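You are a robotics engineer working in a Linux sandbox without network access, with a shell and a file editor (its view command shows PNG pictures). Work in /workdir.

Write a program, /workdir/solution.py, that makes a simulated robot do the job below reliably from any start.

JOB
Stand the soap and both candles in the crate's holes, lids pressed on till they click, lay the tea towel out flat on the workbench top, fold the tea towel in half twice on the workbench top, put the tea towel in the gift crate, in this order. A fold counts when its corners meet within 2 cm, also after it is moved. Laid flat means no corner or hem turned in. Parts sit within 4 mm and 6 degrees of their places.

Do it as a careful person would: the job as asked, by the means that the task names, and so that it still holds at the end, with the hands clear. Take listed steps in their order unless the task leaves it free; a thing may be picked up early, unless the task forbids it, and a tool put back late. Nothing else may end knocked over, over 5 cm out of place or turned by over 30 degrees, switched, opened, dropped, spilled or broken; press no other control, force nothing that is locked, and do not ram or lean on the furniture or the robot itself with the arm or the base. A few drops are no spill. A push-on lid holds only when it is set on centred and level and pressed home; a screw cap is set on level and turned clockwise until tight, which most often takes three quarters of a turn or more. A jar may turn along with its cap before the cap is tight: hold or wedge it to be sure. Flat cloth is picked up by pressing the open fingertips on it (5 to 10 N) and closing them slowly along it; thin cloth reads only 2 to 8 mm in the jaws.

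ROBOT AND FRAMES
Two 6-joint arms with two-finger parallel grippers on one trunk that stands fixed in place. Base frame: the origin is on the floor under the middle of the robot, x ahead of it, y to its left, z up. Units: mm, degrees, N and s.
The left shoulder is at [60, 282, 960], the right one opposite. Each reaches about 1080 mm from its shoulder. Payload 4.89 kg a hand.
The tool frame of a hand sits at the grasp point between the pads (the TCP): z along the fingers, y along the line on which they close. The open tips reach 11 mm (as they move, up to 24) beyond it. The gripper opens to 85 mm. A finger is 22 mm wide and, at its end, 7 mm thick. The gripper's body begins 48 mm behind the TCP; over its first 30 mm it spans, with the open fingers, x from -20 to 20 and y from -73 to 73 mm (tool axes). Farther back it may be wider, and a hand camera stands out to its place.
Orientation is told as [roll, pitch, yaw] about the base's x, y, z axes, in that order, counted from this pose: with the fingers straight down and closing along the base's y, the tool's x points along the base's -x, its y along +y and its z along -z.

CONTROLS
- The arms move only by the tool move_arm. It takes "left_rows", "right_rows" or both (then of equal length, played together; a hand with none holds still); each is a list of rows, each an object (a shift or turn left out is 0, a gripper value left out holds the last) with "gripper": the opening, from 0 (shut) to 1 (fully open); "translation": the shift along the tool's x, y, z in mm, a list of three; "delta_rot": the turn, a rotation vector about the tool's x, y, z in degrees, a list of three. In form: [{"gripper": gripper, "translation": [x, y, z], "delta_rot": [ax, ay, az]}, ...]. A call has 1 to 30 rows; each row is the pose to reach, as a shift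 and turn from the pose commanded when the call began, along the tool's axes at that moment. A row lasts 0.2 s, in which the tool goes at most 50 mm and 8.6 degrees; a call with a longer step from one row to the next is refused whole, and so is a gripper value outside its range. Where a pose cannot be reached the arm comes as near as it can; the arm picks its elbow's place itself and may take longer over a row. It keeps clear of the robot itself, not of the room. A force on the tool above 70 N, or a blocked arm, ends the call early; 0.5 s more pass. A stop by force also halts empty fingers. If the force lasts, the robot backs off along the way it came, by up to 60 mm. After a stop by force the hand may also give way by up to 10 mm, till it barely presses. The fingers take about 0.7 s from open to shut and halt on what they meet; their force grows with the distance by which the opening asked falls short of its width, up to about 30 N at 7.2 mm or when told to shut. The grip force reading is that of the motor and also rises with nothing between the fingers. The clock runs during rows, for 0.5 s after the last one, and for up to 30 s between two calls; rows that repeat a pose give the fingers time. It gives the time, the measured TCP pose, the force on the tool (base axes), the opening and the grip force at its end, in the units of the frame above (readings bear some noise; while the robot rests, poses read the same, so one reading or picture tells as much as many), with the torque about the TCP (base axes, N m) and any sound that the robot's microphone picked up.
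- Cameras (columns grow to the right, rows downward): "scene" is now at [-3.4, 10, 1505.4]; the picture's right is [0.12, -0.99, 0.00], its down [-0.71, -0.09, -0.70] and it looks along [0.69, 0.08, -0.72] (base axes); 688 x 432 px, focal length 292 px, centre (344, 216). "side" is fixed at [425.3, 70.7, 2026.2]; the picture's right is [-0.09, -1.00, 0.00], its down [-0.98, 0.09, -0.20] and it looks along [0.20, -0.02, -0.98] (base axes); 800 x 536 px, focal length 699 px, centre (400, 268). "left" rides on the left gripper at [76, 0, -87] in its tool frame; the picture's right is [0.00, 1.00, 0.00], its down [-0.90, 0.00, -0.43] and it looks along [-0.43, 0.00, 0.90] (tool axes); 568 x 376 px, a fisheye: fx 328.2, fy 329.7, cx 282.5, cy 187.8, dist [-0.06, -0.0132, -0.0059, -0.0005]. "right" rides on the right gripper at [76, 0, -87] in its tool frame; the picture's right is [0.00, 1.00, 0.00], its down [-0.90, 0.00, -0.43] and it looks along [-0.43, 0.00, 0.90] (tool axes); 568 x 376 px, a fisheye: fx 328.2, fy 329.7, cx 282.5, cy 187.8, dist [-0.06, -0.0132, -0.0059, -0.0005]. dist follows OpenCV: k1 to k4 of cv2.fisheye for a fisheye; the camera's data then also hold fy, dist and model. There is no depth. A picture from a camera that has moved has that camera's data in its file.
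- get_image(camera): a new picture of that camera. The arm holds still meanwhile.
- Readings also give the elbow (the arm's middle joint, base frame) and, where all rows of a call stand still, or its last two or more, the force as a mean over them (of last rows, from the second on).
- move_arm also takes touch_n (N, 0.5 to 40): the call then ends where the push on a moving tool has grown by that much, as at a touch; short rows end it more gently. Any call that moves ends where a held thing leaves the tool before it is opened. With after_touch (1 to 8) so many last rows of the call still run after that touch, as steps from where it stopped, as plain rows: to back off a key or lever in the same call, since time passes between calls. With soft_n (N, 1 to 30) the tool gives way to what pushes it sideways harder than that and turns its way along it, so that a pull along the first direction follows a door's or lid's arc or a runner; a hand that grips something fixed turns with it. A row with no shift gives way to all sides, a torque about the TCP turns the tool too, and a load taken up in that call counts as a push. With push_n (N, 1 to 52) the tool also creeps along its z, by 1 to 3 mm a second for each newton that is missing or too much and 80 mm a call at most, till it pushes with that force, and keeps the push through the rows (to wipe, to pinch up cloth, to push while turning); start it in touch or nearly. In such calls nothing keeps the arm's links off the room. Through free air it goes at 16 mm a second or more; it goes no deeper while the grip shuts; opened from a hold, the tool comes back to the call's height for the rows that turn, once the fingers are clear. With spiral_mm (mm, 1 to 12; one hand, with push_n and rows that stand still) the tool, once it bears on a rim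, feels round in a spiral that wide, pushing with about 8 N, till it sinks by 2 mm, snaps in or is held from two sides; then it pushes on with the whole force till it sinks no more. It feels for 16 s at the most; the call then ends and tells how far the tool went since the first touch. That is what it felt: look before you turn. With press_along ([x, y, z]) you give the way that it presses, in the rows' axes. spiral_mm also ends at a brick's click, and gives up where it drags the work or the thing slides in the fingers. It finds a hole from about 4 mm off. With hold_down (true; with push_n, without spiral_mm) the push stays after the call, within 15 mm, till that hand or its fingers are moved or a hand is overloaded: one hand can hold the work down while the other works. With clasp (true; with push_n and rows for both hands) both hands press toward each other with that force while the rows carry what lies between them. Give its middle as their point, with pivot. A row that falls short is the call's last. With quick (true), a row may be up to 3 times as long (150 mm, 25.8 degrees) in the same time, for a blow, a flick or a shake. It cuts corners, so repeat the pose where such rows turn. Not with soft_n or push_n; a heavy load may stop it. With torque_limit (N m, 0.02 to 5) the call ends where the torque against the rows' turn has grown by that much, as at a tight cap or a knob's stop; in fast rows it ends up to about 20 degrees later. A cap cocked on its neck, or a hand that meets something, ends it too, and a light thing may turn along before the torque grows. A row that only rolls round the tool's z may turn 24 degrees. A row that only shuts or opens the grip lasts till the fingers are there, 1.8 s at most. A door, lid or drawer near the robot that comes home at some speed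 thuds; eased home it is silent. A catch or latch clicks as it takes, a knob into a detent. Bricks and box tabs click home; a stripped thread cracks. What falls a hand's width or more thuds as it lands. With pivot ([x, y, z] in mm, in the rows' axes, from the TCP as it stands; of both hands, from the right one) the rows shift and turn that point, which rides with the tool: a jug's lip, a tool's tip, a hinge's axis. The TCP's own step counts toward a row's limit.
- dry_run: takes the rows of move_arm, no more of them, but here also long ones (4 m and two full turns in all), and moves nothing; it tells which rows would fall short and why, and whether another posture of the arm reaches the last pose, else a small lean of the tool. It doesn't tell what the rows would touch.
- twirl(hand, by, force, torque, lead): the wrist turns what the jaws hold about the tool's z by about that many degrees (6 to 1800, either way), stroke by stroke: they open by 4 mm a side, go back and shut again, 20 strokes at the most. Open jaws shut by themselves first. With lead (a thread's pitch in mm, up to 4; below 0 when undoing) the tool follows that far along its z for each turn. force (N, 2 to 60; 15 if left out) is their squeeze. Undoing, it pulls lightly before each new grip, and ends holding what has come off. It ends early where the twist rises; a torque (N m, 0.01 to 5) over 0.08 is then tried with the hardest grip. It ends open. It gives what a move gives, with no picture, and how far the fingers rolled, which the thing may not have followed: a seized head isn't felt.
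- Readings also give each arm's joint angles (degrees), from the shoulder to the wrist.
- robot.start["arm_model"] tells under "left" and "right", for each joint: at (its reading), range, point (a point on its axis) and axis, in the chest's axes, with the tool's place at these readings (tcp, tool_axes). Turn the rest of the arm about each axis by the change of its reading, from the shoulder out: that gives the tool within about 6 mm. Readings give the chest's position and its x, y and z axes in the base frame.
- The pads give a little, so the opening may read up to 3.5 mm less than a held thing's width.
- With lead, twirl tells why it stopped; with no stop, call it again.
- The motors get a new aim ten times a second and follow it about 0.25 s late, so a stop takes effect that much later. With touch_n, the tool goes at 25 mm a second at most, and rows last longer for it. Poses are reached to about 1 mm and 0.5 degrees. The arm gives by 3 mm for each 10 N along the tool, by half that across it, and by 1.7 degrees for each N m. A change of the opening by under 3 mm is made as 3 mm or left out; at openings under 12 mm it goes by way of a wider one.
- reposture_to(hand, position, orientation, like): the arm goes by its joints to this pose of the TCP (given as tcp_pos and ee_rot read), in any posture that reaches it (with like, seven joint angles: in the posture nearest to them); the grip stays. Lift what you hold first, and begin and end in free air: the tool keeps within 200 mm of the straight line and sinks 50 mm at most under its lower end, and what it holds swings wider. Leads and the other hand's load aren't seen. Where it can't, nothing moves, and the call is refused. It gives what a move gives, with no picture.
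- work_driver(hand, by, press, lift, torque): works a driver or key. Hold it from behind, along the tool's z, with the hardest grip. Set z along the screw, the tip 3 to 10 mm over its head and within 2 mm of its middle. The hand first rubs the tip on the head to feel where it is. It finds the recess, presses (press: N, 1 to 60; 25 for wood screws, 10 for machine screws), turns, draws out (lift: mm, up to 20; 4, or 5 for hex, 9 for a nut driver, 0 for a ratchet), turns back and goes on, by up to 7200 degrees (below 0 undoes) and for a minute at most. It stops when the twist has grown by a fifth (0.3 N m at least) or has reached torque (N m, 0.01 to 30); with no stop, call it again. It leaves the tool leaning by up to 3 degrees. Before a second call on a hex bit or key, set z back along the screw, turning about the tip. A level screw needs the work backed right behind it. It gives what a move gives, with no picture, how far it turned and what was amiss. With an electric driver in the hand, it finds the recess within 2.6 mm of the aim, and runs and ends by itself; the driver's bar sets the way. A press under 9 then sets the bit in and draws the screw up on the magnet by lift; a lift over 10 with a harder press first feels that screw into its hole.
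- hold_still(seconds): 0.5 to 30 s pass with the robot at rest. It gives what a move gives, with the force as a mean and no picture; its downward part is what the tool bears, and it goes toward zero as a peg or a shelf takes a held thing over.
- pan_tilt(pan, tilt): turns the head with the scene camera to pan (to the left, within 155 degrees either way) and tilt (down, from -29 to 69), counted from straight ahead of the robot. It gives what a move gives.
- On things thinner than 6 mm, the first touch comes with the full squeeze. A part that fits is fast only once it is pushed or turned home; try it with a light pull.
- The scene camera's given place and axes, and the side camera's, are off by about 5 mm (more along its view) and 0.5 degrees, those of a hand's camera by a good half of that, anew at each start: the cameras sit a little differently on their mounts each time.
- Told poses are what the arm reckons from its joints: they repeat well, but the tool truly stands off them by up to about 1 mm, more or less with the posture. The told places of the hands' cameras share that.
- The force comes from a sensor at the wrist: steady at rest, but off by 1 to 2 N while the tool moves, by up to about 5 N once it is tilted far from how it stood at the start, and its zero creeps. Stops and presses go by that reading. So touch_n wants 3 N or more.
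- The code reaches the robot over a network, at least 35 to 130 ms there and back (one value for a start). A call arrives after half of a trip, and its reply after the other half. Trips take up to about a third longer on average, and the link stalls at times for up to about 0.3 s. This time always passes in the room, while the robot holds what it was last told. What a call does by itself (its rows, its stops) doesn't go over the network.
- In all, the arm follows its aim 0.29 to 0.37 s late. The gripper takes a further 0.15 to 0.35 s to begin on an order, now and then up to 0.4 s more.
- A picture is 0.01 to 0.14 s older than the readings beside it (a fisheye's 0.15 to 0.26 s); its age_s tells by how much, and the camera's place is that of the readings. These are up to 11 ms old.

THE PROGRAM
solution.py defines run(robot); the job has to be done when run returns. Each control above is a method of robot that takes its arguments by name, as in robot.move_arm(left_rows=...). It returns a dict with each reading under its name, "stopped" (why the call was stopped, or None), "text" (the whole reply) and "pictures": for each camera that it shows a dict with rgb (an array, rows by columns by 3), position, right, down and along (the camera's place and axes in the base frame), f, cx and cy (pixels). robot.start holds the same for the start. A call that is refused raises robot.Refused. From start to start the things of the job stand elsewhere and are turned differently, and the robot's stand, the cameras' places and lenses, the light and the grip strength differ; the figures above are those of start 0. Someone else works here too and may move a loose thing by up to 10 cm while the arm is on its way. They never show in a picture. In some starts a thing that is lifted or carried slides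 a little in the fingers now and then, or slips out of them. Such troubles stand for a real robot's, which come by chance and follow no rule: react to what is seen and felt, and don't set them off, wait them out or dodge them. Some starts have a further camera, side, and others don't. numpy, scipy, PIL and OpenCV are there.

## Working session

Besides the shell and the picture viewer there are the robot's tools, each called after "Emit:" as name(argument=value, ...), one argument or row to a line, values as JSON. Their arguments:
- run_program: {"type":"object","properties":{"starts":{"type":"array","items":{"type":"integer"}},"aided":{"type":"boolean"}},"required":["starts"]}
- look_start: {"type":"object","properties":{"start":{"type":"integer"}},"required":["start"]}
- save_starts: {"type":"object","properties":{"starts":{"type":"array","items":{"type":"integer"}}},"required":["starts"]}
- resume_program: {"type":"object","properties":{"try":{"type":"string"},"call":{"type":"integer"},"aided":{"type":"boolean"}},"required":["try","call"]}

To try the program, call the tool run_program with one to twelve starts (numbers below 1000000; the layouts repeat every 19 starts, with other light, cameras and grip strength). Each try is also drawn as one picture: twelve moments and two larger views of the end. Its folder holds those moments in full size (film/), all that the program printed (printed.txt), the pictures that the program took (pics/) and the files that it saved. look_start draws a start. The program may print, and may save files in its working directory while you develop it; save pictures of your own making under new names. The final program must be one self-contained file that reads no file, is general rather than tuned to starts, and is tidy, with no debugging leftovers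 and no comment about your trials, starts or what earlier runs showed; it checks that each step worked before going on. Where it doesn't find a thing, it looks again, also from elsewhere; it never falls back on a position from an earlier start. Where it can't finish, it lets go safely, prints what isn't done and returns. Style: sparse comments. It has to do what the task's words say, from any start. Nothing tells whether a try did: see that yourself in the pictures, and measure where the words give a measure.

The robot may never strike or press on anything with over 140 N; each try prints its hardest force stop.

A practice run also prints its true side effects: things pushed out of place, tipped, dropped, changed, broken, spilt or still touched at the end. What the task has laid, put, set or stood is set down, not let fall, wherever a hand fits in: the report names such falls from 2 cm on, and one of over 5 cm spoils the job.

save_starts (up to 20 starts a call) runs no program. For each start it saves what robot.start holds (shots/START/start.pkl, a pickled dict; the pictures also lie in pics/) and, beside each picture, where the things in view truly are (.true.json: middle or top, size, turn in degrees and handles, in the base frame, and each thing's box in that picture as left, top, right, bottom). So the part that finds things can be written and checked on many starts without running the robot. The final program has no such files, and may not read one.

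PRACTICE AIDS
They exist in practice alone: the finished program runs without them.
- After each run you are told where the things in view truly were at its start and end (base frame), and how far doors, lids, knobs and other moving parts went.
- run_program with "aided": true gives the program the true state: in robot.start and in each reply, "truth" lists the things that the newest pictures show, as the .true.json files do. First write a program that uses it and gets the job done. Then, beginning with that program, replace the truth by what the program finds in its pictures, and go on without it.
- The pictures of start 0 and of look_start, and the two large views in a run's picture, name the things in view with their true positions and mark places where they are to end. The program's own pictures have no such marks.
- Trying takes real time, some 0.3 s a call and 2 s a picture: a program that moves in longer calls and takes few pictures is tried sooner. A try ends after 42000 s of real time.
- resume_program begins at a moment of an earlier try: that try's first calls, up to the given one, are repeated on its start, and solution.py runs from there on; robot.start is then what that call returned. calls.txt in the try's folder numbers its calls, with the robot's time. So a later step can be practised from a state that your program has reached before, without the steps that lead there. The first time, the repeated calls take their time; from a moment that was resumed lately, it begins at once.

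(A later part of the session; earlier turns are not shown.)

View /workdir/viz/m.png

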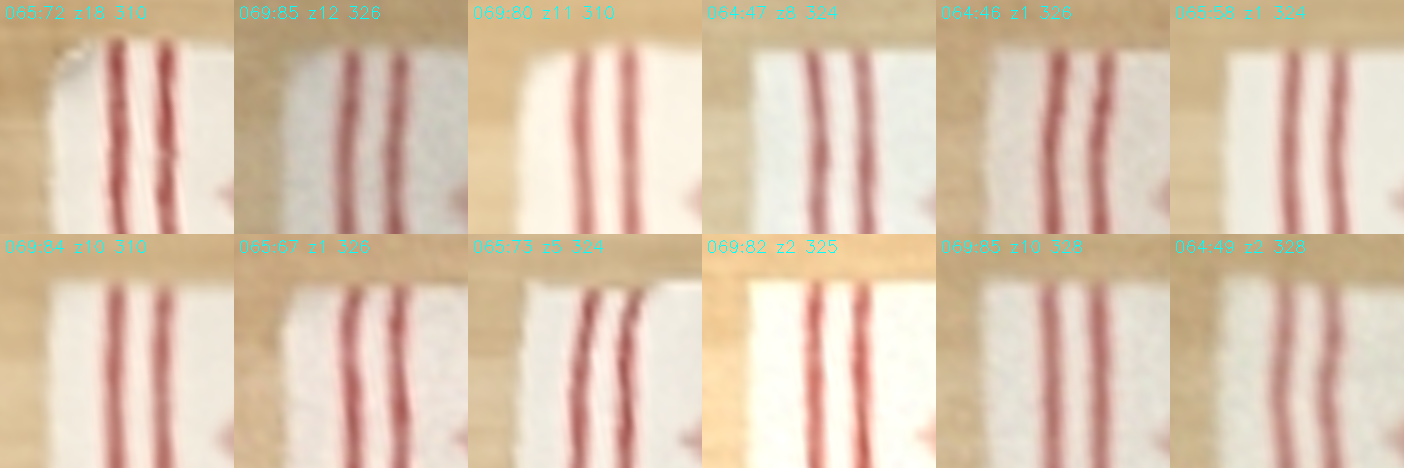

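```bash
cd /workdir; wc -l src/*.py; cat src/a_geom.py; cat src/z_main.py
```

```text
    86 src/a_geom.py
   313 src/b_motion.py
   165 src/c_camera.py
   318 src/d_sight.py
   477 src/e_parts.py
   307 src/f_cloth.py
   425 src/g_towel.py
   325 src/h_fold.py
    74 src/z_main.py
  2490 total
import contextlib
import copy
import dataclasses
import itertools
import math

import cv2
import numpy as np
from scipy import ndimage, optimize
from scipy.spatial.transform import Rotation

HANDS = ("left", "right")
SIDE = {"left": 1.0, "right": -1.0}
OTHER = {"left": "right", "right": "left"}
UP = np.array([0.0, 0.0, 1.0])
FINGERS_DOWN = np.diag([-1.0, 1.0, -1.0])
FULL_GAP = 85.0
GRIP = 20.0
BENCH_TOP = 740.0
TIME_LIMIT = 5400.0
CAMERA_AT = np.array([76.0, 0.0, -87.0])
CAMERA_AXIS = np.array([-0.4307, 0.0, 0.9025])


class Trouble(Exception):
    """A step did not work."""


def unit(v):
    v = np.asarray(v, float)
    return v / max(np.linalg.norm(v), 1e-9)


def dist(a, b):
    return float(np.linalg.norm(np.asarray(a, float) - np.asarray(b, float)))


def heading(deg):
    return np.array([math.cos(math.radians(deg)), math.sin(math.radians(deg))])


def bearing(v):
    return math.degrees(math.atan2(v[1], v[0]))


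def wrap(deg, period=360.0):
    return (deg + period / 2) % period - period / 2


def normal(v):
    return np.array([-v[1], v[0]])


def at(xy, z):
    return np.array([xy[0], xy[1], z], float)


def turned(axis, deg):
    return Rotation.from_rotvec(unit(axis) * math.radians(deg)).as_matrix()


def tool(yaw=0.0, pitch=0.0, roll=0.0):
    """Fingers down; pitch swings them toward heading(yaw), roll to the left of it."""
    return Rotation.from_euler("ZYX", [yaw, -pitch, roll], degrees=True).as_matrix() @ FINGERS_DOWN


def stood_up(r):
    """The nearest turn of the hand with the fingers straight down."""
    axis = np.cross(r[:, 2], -UP)
    return turned(axis, math.degrees(math.atan2(np.linalg.norm(axis), -r[2, 2]))) @ r


def angle_between(r0, r1):
    return math.degrees(math.acos(np.clip((np.trace(r0.T @ r1) - 1) / 2, -1, 1)))


def tip_reach(gap):
    """How far the fingertips stand beyond the TCP at an opening."""
    return 24.0 - 57.0 * (1 - math.sqrt(1 - (max(gap / 2 - 5.5, 0) / 57.0) ** 2))


def tips_on(point, r, gap):
    """The TCP at which the lowest edge of the fingertips lies on a point."""
    return np.asarray(point, float) - tip_reach(gap) * r[:, 2] + 11 * r[:, 0] * np.clip(r[2, 0] / 0.15, -1, 1)


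# ---------------------------------------------------------------- the job

class Job:
    STEPS = ["lay the towel out flat", "fold the towel once", "fold the towel again", "put the towel in the crate"]

    def __init__(self, arms):
        self.arms, self.packer = arms, Packer(arms)
        self.spreader = self.folder = self.home = None
        self.done = 0

    def put_down(self):
        for hands in filter(None, (self.spreader, self.folder)):
            hands.put_down(*hands.held)

    def fold_towel(self):
        """Takes the steps in turn, each from a look that shows the last one done."""
        folder, folded, self.done = self.folder, self.done > 0, 0
        self.packer.park("right")
        self.packer.look_at_crate()
        self.packer.make_room(640)
        LOG("STATE", keep(self.arms, self.packer, home=[*self.home.xy.round(1).tolist(), round(float(self.home.yaw), 1)]))
        frame = self.spreader.spread(folded)
        for stage, step in enumerate((folder.fold_once, folder.fold_again, folder.put_in_crate)):
            self.done = stage + 1
            for last in (False, False, True):
                try:
                    frame = step(frame)
                    break
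                except Trouble:
                    if last:
                        raise
                    self.put_down()
                    frame = folder.checked(stage)

    def check_crate(self):
        """Notes a towel that lies in the crate as it should, and takes out one that does not."""
        folder = self.folder
        cloth = folder.seen_in_crate()
        if cloth and self.done == 3 and folder.is_packed(cloth):
            self.done = 4
        elif cloth and self.arms.has_time():
            folder.take_out(cloth)

    def do(self):
        packer = self.packer
        packer.find_room()
        packer.pack()
        packer.look_at_crate()
        self.home = packer.crate
        self.spreader, self.folder = Spreader(self.arms, packer), Folder(self.arms, packer)
        while self.done < len(self.STEPS) and self.arms.has_time():
            for step in (self.fold_towel, self.put_down, self.check_crate, self.put_down):
                with contextlib.suppress(Trouble):
                    step()
            self.folder.slack = min(self.folder.slack + 0.4, 2.4)

    def tidy_up(self):
        self.put_down()
        if self.home:
            self.packer.park("right")
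            self.packer.slide_crate(self.home, 10)
        if self.arms.bench:
            self.packer.park("left")


def run(robot):
    job = Job(Arms(robot))
    for step in (job.do, job.tidy_up):
        try:
            step()
        except Trouble as trouble:
            print("Stopped:", trouble)
    for item in job.packer.undone() + job.STEPS[job.done:]:
        print("Not done:", item)
```

```bash
cd /workdir; cat src/g_towel.py
```

```text
# ---------------------------------------------------------------- handling the towel

class ClothHands:
    """Pinches up the towel, carries it and sets it down."""

    def __init__(self, arms, packer):
        self.arms, self.packer, self.bench = arms, packer, arms.bench
        self.held = {}

    def left_end(self):
        return min(self.packer.crate.rim()[0][:, 1].min(), self.bench.right + 700)

    def cloth_in(self, shot):
        if shot is None:
            return None
        rim = self.packer.crate.box((0, 0), (160, 160), 0).rim(40)[0]
        shot.hide([at(xy, z) for xy in rim for z in (BENCH_TOP, Crate.RIM + 5)])
        for part in self.packer.packed():
            shot.hide(part.hull())
        cloth = Cloth(shot, self.bench)
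        return cloth if cloth.found else None

    def see(self, hand, xy, away, yaw=0.0, spread=45):
        return self.cloth_in(self.arms.look(hand, at(xy, self.bench.top), away, yaw, spread, gap=0.0))

    def survey(self, *views):
        """Looks over the free part of the bench, and from other places if the towel is not seen."""
        front, right = self.bench.front, self.bench.right
        for hand, x, y, away in (*views, ("right", 176, self.left_end() - right - 290, 560), ("right", 176, 220, 480),
                                 ("left", 176, 480, 520)):
            self.packer.park(OTHER[hand])
            cloth = self.see(hand, (front + x, right + y), away, spread=15)
            if cloth:
                TW(self.arms, "survey", hand)
                return cloth
        raise Trouble("the towel was not found")

    def check_holds(self):
        if any(self.arms.gap(hand) < 1.0 for hand in self.held):
            raise Trouble("the towel slipped out")

    def gather(self, hands, force):
        """Presses the open fingertips on the cloth and slowly shuts them."""
        arms = self.arms
        for _ in range(6):
            arms.call("move_arm", **{hand + "_rows": [{}] * 5 for hand in hands}, push_n=force)
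            shares = [*np.linspace(1, 0, 2 + int(max(map(arms.gap, hands)) / 7))[1:], 0, 0]
            if not arms.fingers({hand: [share * arms.gap(hand) for share in shares] for hand in hands}, push_n=force):
                return
            LOG("cut", [arms.gap(hand) for hand in hands], arms.state["stopped"][:60])
        raise Trouble("the fingers did not get along the towel")

    def pinch_pose(self, hand, pinches, widest):
        """The most upright pose that pinches a corner with both fingertips on the bench, its opening and its turn."""
        options = []
        for k, (xy, way, width) in enumerate(pinches):
            askew = range(-widest, widest + 1, 15) if k == len(pinches) - 1 else (0,)
            for turn, flip, pitch in itertools.product(askew, (0, 180), (0, 10, -10, 20, -20, 30, -30, 40, -40)):
                r = tool(bearing(way) + turn + flip, pitch)
                options.append((50 * k + abs(turn) + 0.2 * flip + 0.7 * abs(pitch),
                                tips_on(at(xy, self.bench.top + 3), r, width), r, width, turn + flip))
        costs, p, r, widths, turns = map(np.array, zip(*sorted(options, key=lambda option: option[0])))
        room = np.minimum(*(self.arms.room(hand, p + lift * UP, r, self.arms.pose(OTHER[hand])) for lift in (-6, 60)))
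        for k in np.flatnonzero(room > 12)[:6]:
            if self.arms.route({hand: (p[k] + 60 * UP, r[k])}) is not None:
                return p[k], r[k], widths[k], turns[k]
        return None

    def look_closer(self, hand, corner):
        """The corner as the hand sees it from right above; the same one, if that is no news."""
        cloth = self.cloth_in(self.arms.shot(hand))
        if cloth is None:
            return corner
        seen = cloth.corner_near(corner.tip, 25)
        LOG("take", hand, corner.tip - [self.bench.front, self.bench.right], corner.true, seen.true, seen.tip - corner.tip)
        if dist(seen.tip, corner.tip) > 30:
            raise Trouble("the towel is not where it was")
        if not seen.true or seen.inward @ corner.inward < 0.5:
            return corner
        return corner if corner.true and dist(seen.tip, corner.tip) < 3 and seen.edge @ corner.edge > 0.98 else seen

    def take(self, hand, corner, widest=45, top_layer=False):
        """Pinches up a corner, or with a lighter touch only its top layer; tells whether there is room for that."""
        arms, force = self.arms, 4 if top_layer else 7
        for attempt in range(4):
            pose = self.pinch_pose(hand, corner.pinches(top_layer), widest)
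            if pose is None:
                LOG("no pose", corner.tip - [self.bench.front, self.bench.right], corner.inward)
                return False
            p, r, width, turn = pose
            arms.travel({hand: (p + 60 * UP, r, width)}, settle=3)
            aimed, corner = corner, self.look_closer(hand, corner)
            if corner is not aimed and attempt < 2:
                continue
            arms.move({hand: (p + 6 * UP, r)}, step=15)
            self.gather([hand], force)
            LOG("pinched", hand, width, turn, round(angle_between(r, stood_up(r))), arms.gap(hand))
            if arms.gap(hand) >= 1.0:
                self.held[hand] = turn
                return True
            arms.rise(hand, 50)
            force += 1.5
        raise Trouble("the towel could not be pinched")

    def touch_poses(self, strokes):
        """For each hand the most upright turn in which its shut fingers can wipe from one point to another."""
        options = sorted((abs(pitch) + abs(roll) + 0.05 * abs(yaw), yaw, pitch, roll) for yaw in range(-90, 91, 30)
                         for pitch in (0, 10, 20, 30) for roll in (0, -15, 15, -30, 30))
        r = np.array([tool(0, pitch, roll) @ turned(UP, -yaw) for _, yaw, pitch, roll in options])
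        for inward in (0, 30, 60):
            paths = {hand: np.array([[tips_on(at(xy - [0, SIDE[hand] * inward], self.bench.top + z), each, 0.0) for each in r]
                                     for xy, z in ((start, 50), (start, 0), (end, 0), (end, 50))])
                     for hand, (start, end) in strokes.items()}
            fitting = {hand: np.flatnonzero(np.min([self.arms.room(hand, p, r) for p in path], axis=0) > 10)[:25]
                       for hand, path in paths.items()}
            for picks in sorted(itertools.product(*fitting.values()), key=sum):
                steps = [{hand: (paths[hand][i, k], r[k], 0.0) for hand, k in zip(strokes, picks)} for i in range(4)]
                if min(map(self.arms.clearance, steps)) > 10:
                    return steps
        raise Trouble("there is no room to smooth the towel")

    def wipe(self, strokes, force=5.0):
        """Sets the fingertips on the cloth and draws it along."""
        arms = self.arms
        above, start, end, _ = self.touch_poses(strokes)
        arms.travel(above, settle=2)
        arms.move({hand: (p + 5 * UP, r) for hand, (p, r, _) in start.items()}, step=15)
        arms.fingers({hand: [0.0] * 5 for hand in strokes}, push_n=force)
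        rows = arms.plan([{hand: (arms.pos(hand) + end[hand][0] - start[hand][0], arms.rot(hand)) for hand in strokes}], 6)
        arms.play(rows + rows[-1:] * 2, push_n=force)
        LOG("wiped", [(arms.pos(h) - end[h][0]).round(1).tolist() for h in strokes], [arms.force(h).round().tolist() for h in strokes])
        arms.move({hand: (arms.pos(hand) + 45 * UP, arms.rot(hand)) for hand in strokes}, step=15)

    def draw_back(self, cloth, back, *views):
        """Draws a towel that hangs over the front by its back corners, till they are that far in; gives it as seen then."""
        front = self.bench.front
        for _ in range(3):
            if (cloth.outline[:, 0] < front + 8).sum() < 30 or cloth.outline[:, 0].max() > front + back + 8:
                break
            strokes = {}
            for hand in HANDS:
                end = cloth.end_toward(heading(45 * SIDE[hand]))
                half = cloth.outline[SIDE[hand] * (cloth.outline[:, 1] - cloth.middle[1]) > 80]
                start = end.tip + 32 * end.inward
                strokes[hand] = start, start + [front + back - half[:, 0].max(initial=end.tip[0]), 4 * SIDE[hand]]
            LOG("draw back", *[np.array(s) - [self.bench.front, self.bench.right] for s in strokes.values()])
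            self.wipe(strokes)
            cloth = self.survey(*views)
        return cloth

    def grip(self, hand):
        return self.arms.pos(hand) + GRIP * self.arms.rot(hand)[:, 2]

    def holding(self, hand, point, inward, dip):
        """The pose that has the pinch at a point, with the held corner's cloth leading inward and dipping."""
        r = turned(at(normal(heading(inward)), 0), dip) @ tool(inward + self.held[hand])
        return np.asarray(point, float) - GRIP * r[:, 2], r

    def carry(self, waypoints, step=25.0, free_end=True, settle=0):
        arms = self.arms
        rows = arms.bend(arms.plan(waypoints, step, 7.0), free_end)
        if rows is None:
            raise Trouble("there is no room to carry the towel")
        rows = arms.plan(rows, 1.5 * step, 8.0)
        stopped = arms.play(rows + rows[-1:] * settle)
        if stopped:
            raise Trouble(stopped)
        self.check_holds()

    def both(self, x, y, height, span):
        """Both pinches in a line, with its middle at y."""
        return {hand: self.holding(hand, [x, y + SIDE[hand] * span / 2, self.bench.top + height], -SIDE[hand] * 90, 10)
                for hand in HANDS}

    def shake(self, *swings):
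        """Shakes the hanging towel, a few times out and back in each of these ways."""
        poses = {hand: self.arms.pose(hand) for hand in self.held}
        swings = [{hand: (p + swing, r) for hand, (p, r) in poses.items()} for swing in swings]
        rows = [row for swing in swings if self.arms.clearance(swing) > 8 for row in [swing, poses] * 3]
        LOG("shake", len(rows))
        self.arms.play(rows + [poses] * 5, quick=True)
        self.check_holds()

    def put_down(self, *hands):
        """Lowers what the hands hold onto the bench, well away from its front edge, and lets go."""
        arms, bench = self.arms, self.bench
        for hand in hands:
            if arms.gap(hand) < 1.0 and hand in self.held:
                self.let_go(hand)
        hands = [hand for hand in hands if hand in self.held]
        if not hands:
            return
        grips = {hand: self.grip(hand) for hand in hands}
        if max(grip[2] for grip in grips.values()) > bench.top + 30:
            spots = {hand: [np.clip(grip[0], bench.front + 220, bench.front + 290),
                            np.clip(grip[1], bench.right + 100, self.left_end() - 50)] for hand, grip in grips.items()}
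            for high in (True, False):
                with contextlib.suppress(Trouble):
                    self.carry([{hand: (at(spots[hand], z) - GRIP * r[:, 2], r) for hand in hands
                                 for z, r in [(grips[hand][2], arms.rot(hand)) if high else
                                              (bench.top + 20, stood_up(arms.rot(hand)))]}])
        self.let_go(*hands)

    def let_go(self, *hands):
        self.arms.fingers({hand: [15.0, 30.0, 45.0, 45.0] for hand in hands})
        for hand in hands:
            self.held.pop(hand, None)
            self.arms.rise(hand, 80, 20)


class Spreader(ClothHands):
    """Lays the towel out flat, to the right of the crate."""

    doubled = None

    def take_any(self, cloth, attempt, folded):
        """Gets the right hand on a true corner, or else on some end; draws the heap out if it lies too near the side."""
        corners = sorted((c for c in cloth.corners if c.true), key=lambda c: 0.1 * c.tip[0] - c.run)
        if attempt % 3 < 2 and any(self.take("right", corner, 90, folded) for corner in corners[attempt % 3:] + corners[:1]):
            return True
        rim = cloth.outline[cloth.real][::30]
        spots = [cloth.rim_at(tip) for tip in rim[np.argsort(-rim @ heading(90 + 25 * (attempt % 3)))][:8]]
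        if cloth.middle[1] > self.bench.right + 200:
            return any(self.take("right", spot, 90) for spot in spots)
        for hand, spot in ((hand, spot) for hand in ("right", "left") for spot in spots):
            self.packer.park(OTHER[hand])
            if self.take(hand, spot, 90):
                r = self.arms.rot(hand)
                self.carry([{hand: (at(xy, self.bench.top + z) - GRIP * r[:, 2], r)} for xy, z in (
                    (self.grip(hand), 25), ([self.bench.front + 220, self.bench.right + 430], 25))], 20)
                self.let_go(hand)
                break
        return False

    def hang(self):
        """Hangs the towel from the right hand; gives how far it hangs down."""
        arms, bench = self.arms, self.bench
        arms.rise("right", 50, 20)
        top = np.array([bench.front + 175, bench.right + 330, bench.top + 570])
        half = at((self.grip("right") + top) / 2, bench.top + 240)
        self.carry([{"right": self.holding("right", point, 90, 40)} for point in (half, top)], 30)
        self.shake((-110, 0, 0), (0, -110, 0))
        for yaw, pitch in ((-88, 52), (-80, 52), (-88, 40), (-75, 40)):
            r = tool(yaw, pitch)
            p = at(top[:2] - 370 * heading(yaw), bench.top + 270) - r @ CAMERA_AT
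            if arms.clearance({"left": (p, r)}) > 15 and arms.route({"left": (p, r)}) is not None:
                arms.travel({"left": (p, r, FULL_GAP)}, settle=4)
                end = hanging_end(arms.shot("left"), bench, top)
                TW(arms, "hang")
                LOG("end", None if end is None else end - [bench.front, bench.right, bench.top])
                self.packer.park("left")
                self.check_holds()
                if end is not None:
                    return top[2] - end[2]
        return TOWEL_LONG

    def trail(self, length):
        """Skims the hanging towel's lowest corner over the bench till it comes to lie open; gives that corner."""
        bench = self.bench
        x, first, last = bench.front + 175, self.left_end() - 70, bench.right + 130
        for inward in (90, 55, 125):
            for legs in ((first, 60), (first, 30)), ((last + 85, -55), (last, -115)):
                self.carry([{"right": self.holding("right", [x, y, bench.top + length + up], inward, 40)}
                            for y, up in legs], 22, settle=4)
            TW(self.arms, "trail")
            cloth = self.see("left", (x, last + 150), 360)
            if cloth is None:
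                raise Trouble("the towel's end was not found")
            end = cloth.end_toward(heading(90), 25)
            LOG("lowest", end.tip - [bench.front, bench.right], end.true, end.run)
            if end.true or inward == 125:
                return end
            self.packer.park("left")

    def take_diagonal(self):
        """From any hold of the right hand to a hand on each of two opposite corners."""
        for attempt in range(4):
            length = self.hang()
            hand = "left" if length > 490 else "right"
            end = self.trail((length + 515) / 2 if hand == "left" else length)
            if hand == "right":
                self.packer.park("left")
                self.put_down("right")
            if not self.take(hand, end, 60, hand == "right" and attempt > 0 and end.true):
                raise Trouble("there is no room to take the towel's end")
            if hand == "left":
                return
        raise Trouble("no corner of the towel was caught")

    def stretch(self):
        """Lifts both held corners and draws them apart till the cloth stays taut; gives the span."""
        arms, bench = self.arms, self.bench
        span = np.clip(dist(*map(self.grip, HANDS)), 370, 410) - 20
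        for hand in HANDS:
            if arms.pos(hand)[2] < bench.top + 60:
                arms.rise(hand, 40, 20)
        self.carry([self.both(bench.front + 170, bench.right + 200 + span / 2, 350, span)], settle=2)
        way, last = unit(self.grip("left") - self.grip("right")), 0.0
        for _ in range(4):
            p, r = arms.pose("left")
            taut = arms.move({"left": (p + (615 - dist(*map(self.grip, HANDS))) * way, r)}, step=4, touch_n=5)
            span = dist(*map(self.grip, HANDS))
            LOG("span", span, bool(taut), [arms.force(hand).round().tolist() for hand in HANDS], [arms.gap(h) for h in HANDS])
            if not taut:
                raise Trouble("the towel slipped out")
            arms.move({"left": (arms.pos("left") - 16 * way, r)})
            self.shake((0, 0, 70), (-115, 0, 0))
            if span < last + 8 or span > 520:
                break
            last = span
        return span

    def change_corner(self, span):
        """Lays the doubled towel down, and moves one hand on to the corner of its upper half."""
        front, y = self.bench.front, self.left_end() - 29 - max(span, 480) / 2
        self.carry([self.both(front + x, y + aside, height, span - 18)
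                    for x, aside, height in ((50, 60, 320), (60, 40, 240), (160, 0, 150), (300, 0, 60))], 22, settle=2)
        cloth = self.cloth_in(self.arms.shot("scene"))
        TW(self.arms, "laid")
        if cloth is None or not cloth.real.any():
            raise Trouble("the towel's corners were not seen")
        tips = cloth.tips(y)
        if dist(*tips.values()) > 390:
            raise Trouble("the towel shows a long edge")
        hand = cloth.upper_tip(tips)
        self.put_down(hand)
        cloth = self.see(hand, tips[hand] + [20, 0], 330)
        LOG("apex", hand, tips[hand] - [front, y])
        if cloth is None or not self.take(hand, cloth.corner_near(cloth.tips(y)[hand], 50)):
            raise Trouble("the towel's corner was not found")

    @staticmethod
    def long_edges(cloth):
        """The right and left corners of the long edges that lie open across the bench, at the front and at the back."""
        true = sorted((c for c in cloth.corners if c.run > 55), key=lambda c: c.tip[1])
        return {"front" if a.hem[0] > 0 else "back": (a, b) for a, b in itertools.combinations(true, 2)
                if 370 < dist(a.tip, b.tip) < TOWEL_LONG + 12 and cloth.area > 0.4 * TOWEL_LONG * TOWEL_SHORT
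                and min(a.edge @ unit(b.tip - a.tip), b.edge @ unit(a.tip - b.tip), a.hem @ b.hem, unit(b.tip - a.tip)[1]) > 0.7}

    def take_long_edge(self, right, left):
        if max(right.tip[0], left.tip[0]) > self.bench.front + 290:
            spots = {hand: c.tip + 35 * c.edge + 100 * c.hem for hand, c in zip(HANDS, (left, right))}
            self.wipe({hand: (xy, xy - [75, 0]) for hand, xy in spots.items()})
            right, left = self.long_edges(self.survey()).get("back", (right, left))
        if not (self.take("right", right, 15) and self.take("left", left, 15)):
            raise Trouble("there is no room to take the towel")

    def lay(self, span):
        """Skims the hanging towel toward the robot and lays it down; if it lies open, with the held edge over the front."""
        arms, front, y = self.arms, self.bench.front, self.left_end() - 300

        def draw(*points):
            self.carry([self.both(front + x, y, height, span - 9) for x, height in points], 18, settle=4)

        draw((345, 325), (345, 293))
        TW(arms, "before")
        draw((195, 245), (20, 50), (-36, 4))
        cloth = self.cloth_in(arms.shot("scene"))
        TW(arms, "midlay")
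        if cloth is None or not cloth.reaches_back(front + 210, y, span - 20):
            draw((0, 40), (90, 25))
            self.doubled = "front"
        arms.fingers({hand: [15.0, 30.0, 45.0, 45.0, 45.0] for hand in HANDS})
        self.held.clear()
        self.carry([{hand: (arms.pos(hand) + [-20, 0, 70], arms.rot(hand)) for hand in HANDS}], 20)

    def turn_over(self, span):
        """Lays the hanging towel away from the robot, so that a corner that was tucked under stands up at the front."""
        self.carry([self.both(self.bench.front + x, self.left_end() - 300, height, span - 9)
                    for x, height in ((30, 330), (40, 285), (170, 170), (315, 18))], 18, settle=4)
        self.let_go(*HANDS)
        self.doubled = "back"

    def brush(self, frame):
        """Flicks the turned-in corners outward with a fingertip just clear of the cloth, and presses them flat."""
        for k in frame.ears():
            hand, tip = "right" if k < 2 else "left", frame.corners[k]
            inward = unit(unit(frame.corners[k - 1] - tip) + unit(frame.corners[k - 3] - tip))
            self.packer.park(OTHER[hand])
            with contextlib.suppress(Trouble):
                above, *stroke, away = self.touch_poses({hand: (tip + (2 * frame.blunt[k] + 35) * inward, tip + 14 * inward)})
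                self.arms.travel(above, settle=2)
                self.arms.move(*({hand: (step[hand][0] + 9 * UP, step[hand][1])} for step in stroke), step=8, settle=2)
                TW(self.arms, "brushed", hand)
                self.arms.press(hand, 5)
                self.arms.move(away, step=15)
        return Frame(self.survey()) if frame.ears() else frame

    def open_out(self, diagonal, over=False):
        """From a hold of both hands, corner by corner till the towel can be laid open."""
        for _ in range(3):
            span = self.stretch()
            if span < 340:
                break
            if span < 490 and not diagonal:
                return self.turn_over(span) if over else self.lay(span)
            self.change_corner(min(span, 565))
            diagonal = False
        raise Trouble("the hands are not on a long edge")

    def spread(self, folded):
        """Works on the towel till it is seen to lie flat; gives its frame."""
        again = afresh = 0
        while self.arms.has_time():
            cloth, doubled, self.doubled = self.survey(), self.doubled, None
            try:
                frame = self.brush(Frame(self.draw_back(cloth, 345) if np.ptp(cloth.outline[:, 1]) > 340 else cloth))
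                if frame.shows(FLAT):
                    return frame
                edges = self.long_edges(frame.cloth)
                sides = [side for side in ("front", "back") if side in edges and side != doubled]
                if sides and again < 3 + (doubled == "back"):
                    over = "front" in sides and not doubled and bool(frame.ears() & {1, 2})
                    side, again = "front" if over else sides[again % len(sides)], again + 1
                    self.take_long_edge(*edges[side])
                    self.open_out(False, over)
                else:
                    afresh, again = afresh + 1, 0
                    if self.take_any(frame.cloth, afresh - 1, folded and afresh == 1):
                        self.take_diagonal()
                        self.open_out(True)
            except Trouble:
                TW(self.arms, "trouble")
                self.put_down(*self.held)
        raise Trouble("the towel could not be laid flat")
```

```bash
cd /workdir; cat src/h_fold.py
```

```text
# ---------------------------------------------------------------- folding the towel

class Line:
    """A line across the cloth, its ends named by the hands that take them; the cloth trails toward body."""

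    def __init__(self, right, left, side=1):
        self.ends = {"right": np.asarray(right, float), "left": np.asarray(left, float)}
        self.middle, self.length = (self.ends["right"] + self.ends["left"]) / 2, dist(right, left)
        self.way, self.side = unit(self.ends["left"] - self.ends["right"]), side
        self.body, self.yaw = -side * normal(self.way), bearing(self.way)

    def moved(self, middle, yaw):
        half = self.length / 2 * heading(yaw)
        return Line(np.asarray(middle) - half, np.asarray(middle) + half, self.side)


@dataclasses.dataclass
class Drape:
    """How the cloth is taken at a line, and how it hangs and is laid down."""
    width: float
    depth: float
    aside: float
    stored: float
    tilts: tuple
    sweep: tuple
    free: float = 0.0
    floor: float = 0.0
    drag: float = 0.0
    skim: float = 0.0
    clear: float = 25.0


FIRST_FOLD = Drape(48, depth=3, aside=20, stored=24, tilts=(35, 25, 15, 0), sweep=((30, 16), (40, 70)),
                   free=TOWEL_LONG / 2 - 24, drag=120, skim=140)
SECOND_FOLD = Drape(FULL_GAP, depth=28, aside=26, stored=29, tilts=(0, -10, -20), sweep=((6, 8), (42, 14), (48, 70)))
INTO_CRATE = Drape(FULL_GAP, depth=34, aside=26, stored=35, tilts=(24, 12, 0), sweep=((26, 8), (30, 70)),
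                   free=116, floor=6, drag=28, skim=14, clear=89)


class Move:
    """Both hands on the ends of a line, each pinch closing across it, from there to a goal."""

    def __init__(self, drape, line, goal, dips, turns):
        self.drape, self.line, self.goal, self.dips, self.turns = drape, line, goal, dips, turns
        self.tilting, self.slack = None, 0.0

    def poses(self, line, depth, z, tilt=0.0, gap=0.0, dips=None):
        """The poses with the fingertips that far toward the cloth's side, and tilted to point at it."""
        poses = {}
        for hand, dip, turn in zip(HANDS, dips or self.dips, self.turns):
            inward = -SIDE[hand] * line.way
            r = (turned(at(normal(line.body), 0), -tilt) @ turned(at(normal(inward), 0), dip)
                 @ tool(bearing(inward) + turn))
            xy = line.ends[hand] + (self.drape.aside - self.slack * (hand == "right")) * inward + depth * line.body
            poses[hand] = tips_on(at(xy, BENCH_TOP + z), r, gap), r, gap
        return poses

    def taking(self):
        """From above the line down to the pinch."""
        return [self.poses(self.line, self.drape.depth, z, 0.0, self.drape.width) for z in (60, 16, -2)]

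    def lifting(self):
        return [self.poses(self.line, self.drape.depth, z) for z in (30, self.drape.free + self.drape.clear)]

    def trailing(self, first_tilt, last_tilt, dips):
        """From hanging free, by a flat glide that sweeps the hems back, down to the crease on the goal."""
        d = self.drape
        run, low = d.free + d.drag, d.free + 8 - 0.28 * d.skim
        rest = run - d.skim
        return [self.poses(self.goal, d.stored + ahead, d.floor + z, first_tilt + k * (last_tilt - first_tilt), 0.0, dips)
                for ahead, z, k in ((run, d.free + d.clear - d.floor, 0), (run, d.free + 8, 0), (rest, low, 0.3),
                                    (0.44 * rest, 0.52 * low, 0.7), (0.11 * rest, 0.16 * low + 8, 1), (0, 10, 1))]

    def plan(self, arms):
        """Finds the descent with the most tilt at its end; gives that tilt, or None if the arms have no room."""
        def fit(steps):
            return all(arms.clearance(step) > 10 for step in steps)

        d, taking, end = self.drape, self.taking(), self.poses(self.goal, 0, 0)
        if not fit(taking) or any(abs(arms.swing_and_spin(hand, *taking[-1][hand][:2], *end[hand][:2])[1]) > 150
                                  for hand in HANDS):
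            return None
        near = [(self.dips[0] + a, self.dips[1] + b) for a, b in ((0, 0), (10, 0), (0, 10), (-10, 0), (0, -10))]
        for last, dips in itertools.product(d.tilts, near):
            if fit([self.poses(self.goal, d.stored - out, d.floor + z, last, 0.0, dips) for out, z in ((0, 8), (26, 40))]):
                for first in (0, 12, 24, 28, 36):
                    self.tilting = first, last, dips
                    if fit(self.trailing(*self.tilting)):
                        return last
        return None


class EdgeMove(Move):
    """The same for an edge that stands out over the bench's front, taken with one finger under all its layers."""

    UPRIGHT = -20

    def under(self, depth, z, slant, gap=FULL_GAP):
        """The poses with the lower fingertips that far in from the edge."""
        run, rise = gap / 2 * heading(slant)
        return self.poses(self.line, depth + run, z + rise, slant, gap)

    def taking(self):
        """Round the edge and up under it; then the fingers near each other and stand it up."""
        depth = self.drape.depth
        return ([self.under(*step) for step in ((-14, 40, 33), (-14, -31, 33), (depth, -43, 44), (depth, -20, 44))]
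                + [self.under(depth, 3, 35, gap) for gap in np.linspace(FULL_GAP, 20, 10)]
                + [self.poses(self.line, depth + 10, 14, self.UPRIGHT, 20.0)])

    def shutting(self):
        """The outer fingers close on the inner ones, which would else drag the cloth along."""
        return [self.poses(self.line, self.drape.depth + 20 - gap / 2, 14, self.UPRIGHT, gap) for gap in (14.0, 8.0, 0.0, 0.0, 0.0)]

    def lifting(self):
        return [self.poses(self.line, depth, z) for depth, z in ((57, 32), (115, 165), (135, 210))]


class OverMove(EdgeMove):
    """Takes that edge over to the opposite one, on a path that leaves the lower half where it lies."""

    def lifting(self):
        return [self.poses(self.line, 55, 28)]

    def trailing(self, first_tilt, last_tilt, dips):
        stored, middle = self.drape.stored, dist(self.line.middle, self.goal.middle) / 2
        return [self.poses(self.goal, depth, z, last_tilt - k * first_tilt, 0.0, dips) for depth, z, k in (
            (middle, middle - 45, 1), (stored + 70, 75, 0.6), (stored + 20, 30, 0), (stored, 10, 0))]


class Folder(ClothHands):
    """Folds the flat towel twice, and lays it in the crate."""

    DIPS = sorted(itertools.product(range(-30, 31, 10), repeat=2), key=lambda dips: math.hypot(*dips))
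    slack = 0.0

    def choose(self, drape, ways, kind=Move):
        """Of several lines with their goals, the move with the hands most nearly upright: its cost, and the move."""
        best = (np.inf, None)
        for dips, (k, (line, goal)) in itertools.product(self.DIPS, enumerate(ways)):
            for turns in itertools.product((0, 180), repeat=2):
                cost, move = 2 * k + math.hypot(*dips), kind(drape, line, goal, dips, turns)
                tilt = move.plan(self.arms) if cost < best[0] else None
                if tilt is not None:
                    best = min(best, (cost + 1.2 * (drape.tilts[0] - tilt), move), key=lambda option: option[0])
        return best

    def check_place(self, cloth, hands=HANDS):
        """Makes sure by the hands' cameras that the towel still lies where it was seen."""
        edges = np.concatenate([cloth.edges_in(self.arms.shot(hand)) for hand in hands])
        LOG("edges", len(edges), round(float(edges.mean()), 2))
        if edges.sum() < 0.7 * len(edges):
            raise Trouble("the towel is not where it was")

    def approach(self, move, cloth):
        """Brings the hands over the line; gives the steps from there to the pinch."""
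        if move is None:
            raise Trouble("there is no room to move the towel")
        LOG("line", round(move.line.yaw), move.turns, move.dips, move.tilting)
        for hand in HANDS:
            self.packer.park(hand)
        first, *rest = move.taking()
        self.arms.travel(first, settle=3)
        self.check_place(cloth)
        return rest

    def check_layers(self, length):
        """Makes sure that no layer has dropped from the hands and hangs down farther than that."""
        self.arms.call("hold_still", seconds=1.5)
        shot = self.arms.shot("scene")
        limit = shot.on_level(shot.pixels(self.grip("right") - length * UP), self.bench.top)[0]
        cloth = self.cloth_in(shot)
        LOG("layers", cloth and cloth.points[:, 0].min() - limit)
        if cloth and (cloth.points[:, 0] < limit).sum() > 20:
            raise Trouble("a layer of the towel hangs loose")

    def hang_up(self, move):
        """Lifts the pinched line, and takes up the slack between the hands."""
        arms, self.held = self.arms, dict.fromkeys(HANDS, 0)
        TW(arms, "pinch", "right")
        self.check_holds()
        self.carry(move.lifting(), 18)
        if move.drape is INTO_CRATE:
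            self.check_layers(move.drape.free + 47)
        self.carry(move.trailing(*move.tilting)[:1], 18, settle=4)
        p, r = arms.pose("right")
        arms.play(arms.plan([{"right": (p - at(20 * move.goal.way, 0), r)}], 1.5), touch_n=3)
        move.slack = max((p - arms.pos("right"))[:2] @ move.goal.way - 4, 0.0)
        LOG("slack", (p - arms.pos("right"))[:2] @ move.goal.way, [arms.force(hand).round(1).tolist() for hand in HANDS], [arms.gap(hand) for hand in HANDS])
        TW(arms, "hung", "right")

    def lay_down(self, move):
        """Brings the held line down on its goal, and sweeps the fingers off it."""
        arms = self.arms
        self.carry(move.trailing(*move.tilting), 14, free_end=False, settle=2)
        TW(arms, "down", "right")
        arms.fingers({hand: [14.0, 26.0, 26.0] for hand in HANDS})
        self.held.clear()
        self.carry([{hand: (arms.pos(hand) + at(-out * move.goal.body, up), arms.rot(hand)) for hand in HANDS}
                    for out, up in move.drape.sweep], 8)

    def move_edge(self, move, cloth):
        steps = self.approach(move, cloth)
        self.arms.move(*steps[:2], step=5, settle=1, touch_n=8)
        self.arms.move(*steps[2:], step=5, swing=5, settle=2)
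        TW(self.arms, "stood", "right")
        self.arms.play(move.shutting())
        self.hang_up(move)
        self.lay_down(move)

    def handy_y(self):
        """Where along the bench both hands get at the folded towel best."""
        return max(self.bench.right + 330, min(self.left_end() - 190, -110))

    def draw_to_edge(self, frame, drape):
        """Slides the towel till its front edge stands out over the bench's; gives that edge, the back one and the towel."""
        line, deep = Line(frame.corners[0], frame.corners[3]), frame.sides[[0, 2]].mean()
        edge = line.moved([self.bench.front - drape.depth - 6, max(line.middle[1], self.handy_y())], 90)
        for _ in range(3):
            inside = max(58, self.bench.front + 22 - line.middle[0])
            self.wipe({hand: [each.ends[hand] - 25 * SIDE[hand] * each.way + inside * each.body for each in (line, edge)]
                       for hand in HANDS})
            frame = Frame(self.survey(("right", 0.55 * deep, edge.middle[1] - self.bench.right, 280 + 0.6 * deep)))
            back = Line(frame.corners[1], frame.corners[2])
            line = line.moved(back.middle - deep * back.body, line.yaw + wrap(frame.yaw() - line.yaw))
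            LOG("edge", line.middle - edge.middle, line.yaw, back.length - edge.length)
            if abs(back.length - edge.length) > 14 or dist(line.middle, edge.middle) > 110:
                break
            if abs(line.middle[0] - edge.middle[0]) < 6 and abs(line.yaw - 90) < 3:
                return edge.moved([edge.middle[0], line.middle[1]], 90), edge.moved(back.middle, back.yaw), frame.cloth
        raise Trouble("the towel did not slide to the edge")

    def fold_once(self, frame):
        """Pinches both ends of the middle line at once, and trails the hanging halves down."""
        lines = {0: Line(frame.middle(3), frame.middle(1)), 180: Line(frame.middle(1), frame.middle(3), -1)}
        move = self.choose(FIRST_FOLD, [(line, line.moved([self.bench.front + 176, self.bench.right + y], yaw))
                                        for y in (500, 460, 420) for yaw, line in lines.items()])[1]
        self.arms.move(self.approach(move, frame.cloth)[0], step=15)
        self.gather(HANDS, 10)
        self.hang_up(move)
        self.lay_down(move)
        return self.checked(HALVED)

    def fold_again(self, frame):
        """Takes both layers by the front edge, and lays that on the back edge."""
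        edge, back, cloth = self.draw_to_edge(frame, SECOND_FOLD)
        self.move_edge(self.choose(SECOND_FOLD, [(edge, Line(*back.ends.values(), -1))], OverMove)[1], cloth)
        return self.checked(QUARTERED)

    def checked(self, stage):
        """The towel's frame, if it is seen to lie at that stage with its corners in their places."""
        views = [("right", 170, 370, 420)] * (stage == QUARTERED)
        frame = Frame(self.draw_back(self.survey(*views), 220 if stage == QUARTERED else 344, *views))
        if not frame.shows(stage, self.slack) or stage == QUARTERED and frame.cloth.creased():
            raise Trouble("the towel does not lie as it should")
        return frame

    def turn_round(self, frame):
        """Spins the folded towel by half a turn under the open fingertips."""
        arms, bench, yaw = self.arms, self.bench, frame.yaw() - 90
        shares = (0, *np.linspace(0, 1, 5), 1)
        spots = [frame.corners.mean(0), *[(bench.front + 165, self.handy_y())] * 5, (bench.front + 125, self.handy_y())]
        for start, way in itertools.product((0, 180, 90, -90), (1, -1)):
            path = [{"right": (tips_on(at(xy, bench.top + 8), r, FULL_GAP), r)} for xy, share in zip(spots, shares)
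                    for r in [tool(yaw + start + share * (180 * way - yaw))]]
            spins = [arm_posture("right", *step["right"])[2] for step in path]
            if min(map(arms.clearance, path)) > 10 and abs(np.diff(spins)).max() < 90:
                break
        else:
            raise Trouble("there is no room to turn the towel")
        p, r = path[0]["right"]
        arms.travel({"right": (p + 70 * UP, r, FULL_GAP)}, settle=3)
        self.check_place(frame.cloth, ["right"])
        arms.move(path[0], step=15)
        arms.press("right", 8, 5)
        rows = arms.plan([{"right": (at(step["right"][0], arms.pos("right")[2]), step["right"][1])} for step in path[1:]], 6, 4)
        arms.play(rows + rows[-1:] * 2, push_n=8)
        arms.rise("right", 45, 15)

    def way_into(self, line, crate):
        """The towel's line with its goal in a crate, which is taken to stand there from now on."""
        self.packer.crate, room = crate, crate.compartment()
        self.bench.loose = crate.walls() + self.packer.packed()
        yaw = line.yaw + wrap(room.yaw - line.yaw, 180)
        return [(line, line.moved(room.xy + 78 * heading(yaw + 90), yaw))]

    def put_in_crate(self, frame):
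        """Takes the folded towel by its open edge, with the four corners in one hand, and lays it in the compartment."""
        packer = self.packer
        if frame.cloth.print_middle()[1] < frame.cloth.middle[1]:
            self.turn_round(frame)
            frame = self.checked(QUARTERED)
        crate, (edge, _, cloth) = packer.crate, self.draw_to_edge(frame, INTO_CRATE)
        spare = crate.rim()[0][:, 1].min() - edge.ends["left"][1] - 50
        spots = (Crate(crate.xy - [0, by], crate.yaw) for by in (0, 50, 100, 150) if by < spare)
        spot = next((spot for spot in spots if self.choose(INTO_CRATE, self.way_into(edge, spot), EdgeMove)[0] < 32), crate)
        LOG("bring", spot.xy - crate.xy)
        packer.crate = crate
        packer.park("right")
        packer.slide_crate(spot, 20)
        self.move_edge(self.choose(INTO_CRATE, self.way_into(edge, packer.crate), EdgeMove)[1], cloth)

    def seen_in_crate(self):
        """The towel, if it is seen in or about the compartment."""
        packer = self.packer
        packer.park("right")
        packer.look_at_crate()
        room = packer.crate.compartment()
        shot = self.arms.look("left", at(room.xy, Crate.FLOOR), 360, gap=0.0)
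        TW(self.arms, "packed", "left")
        cloth = shot and Cloth(packer.without_packed(shot, *packer.filled), Bench(self.bench.front, room.xy[1] - 200, Crate.FLOOR + 6))
        return cloth if cloth and cloth.found and (room.beside(cloth.points) < 0).mean() > 0.2 else None

    def is_packed(self, cloth):
        return Frame(cloth).shows(PACKED, self.slack) and self.packer.crate.compartment().beside(cloth.outline).max() < 8

    def take_out(self, cloth):
        """Lifts the towel out of the crate and puts it on the bench."""
        arms, bench, room = self.arms, self.bench, self.packer.crate.compartment()
        spot = min(cloth.points[ndimage.binary_erosion(cloth.mask, iterations=12)[cloth.mask][::7]], key=lambda xy: dist(xy, room.xy))
        if not self.take("left", Corner(spot - [0, 38], heading(90)), 90):
            raise Trouble("there is no room to take the towel out of the crate")
        self.carry([{"left": self.holding("left", at(xy, bench.top + z), 90, 0)} for xy, z in (
            ([bench.front + 170, spot[1]], 200), ([bench.front + 170, spot[1]], 470), ([bench.front + 170, bench.right + 400], 470))])
        self.put_down("left")
```

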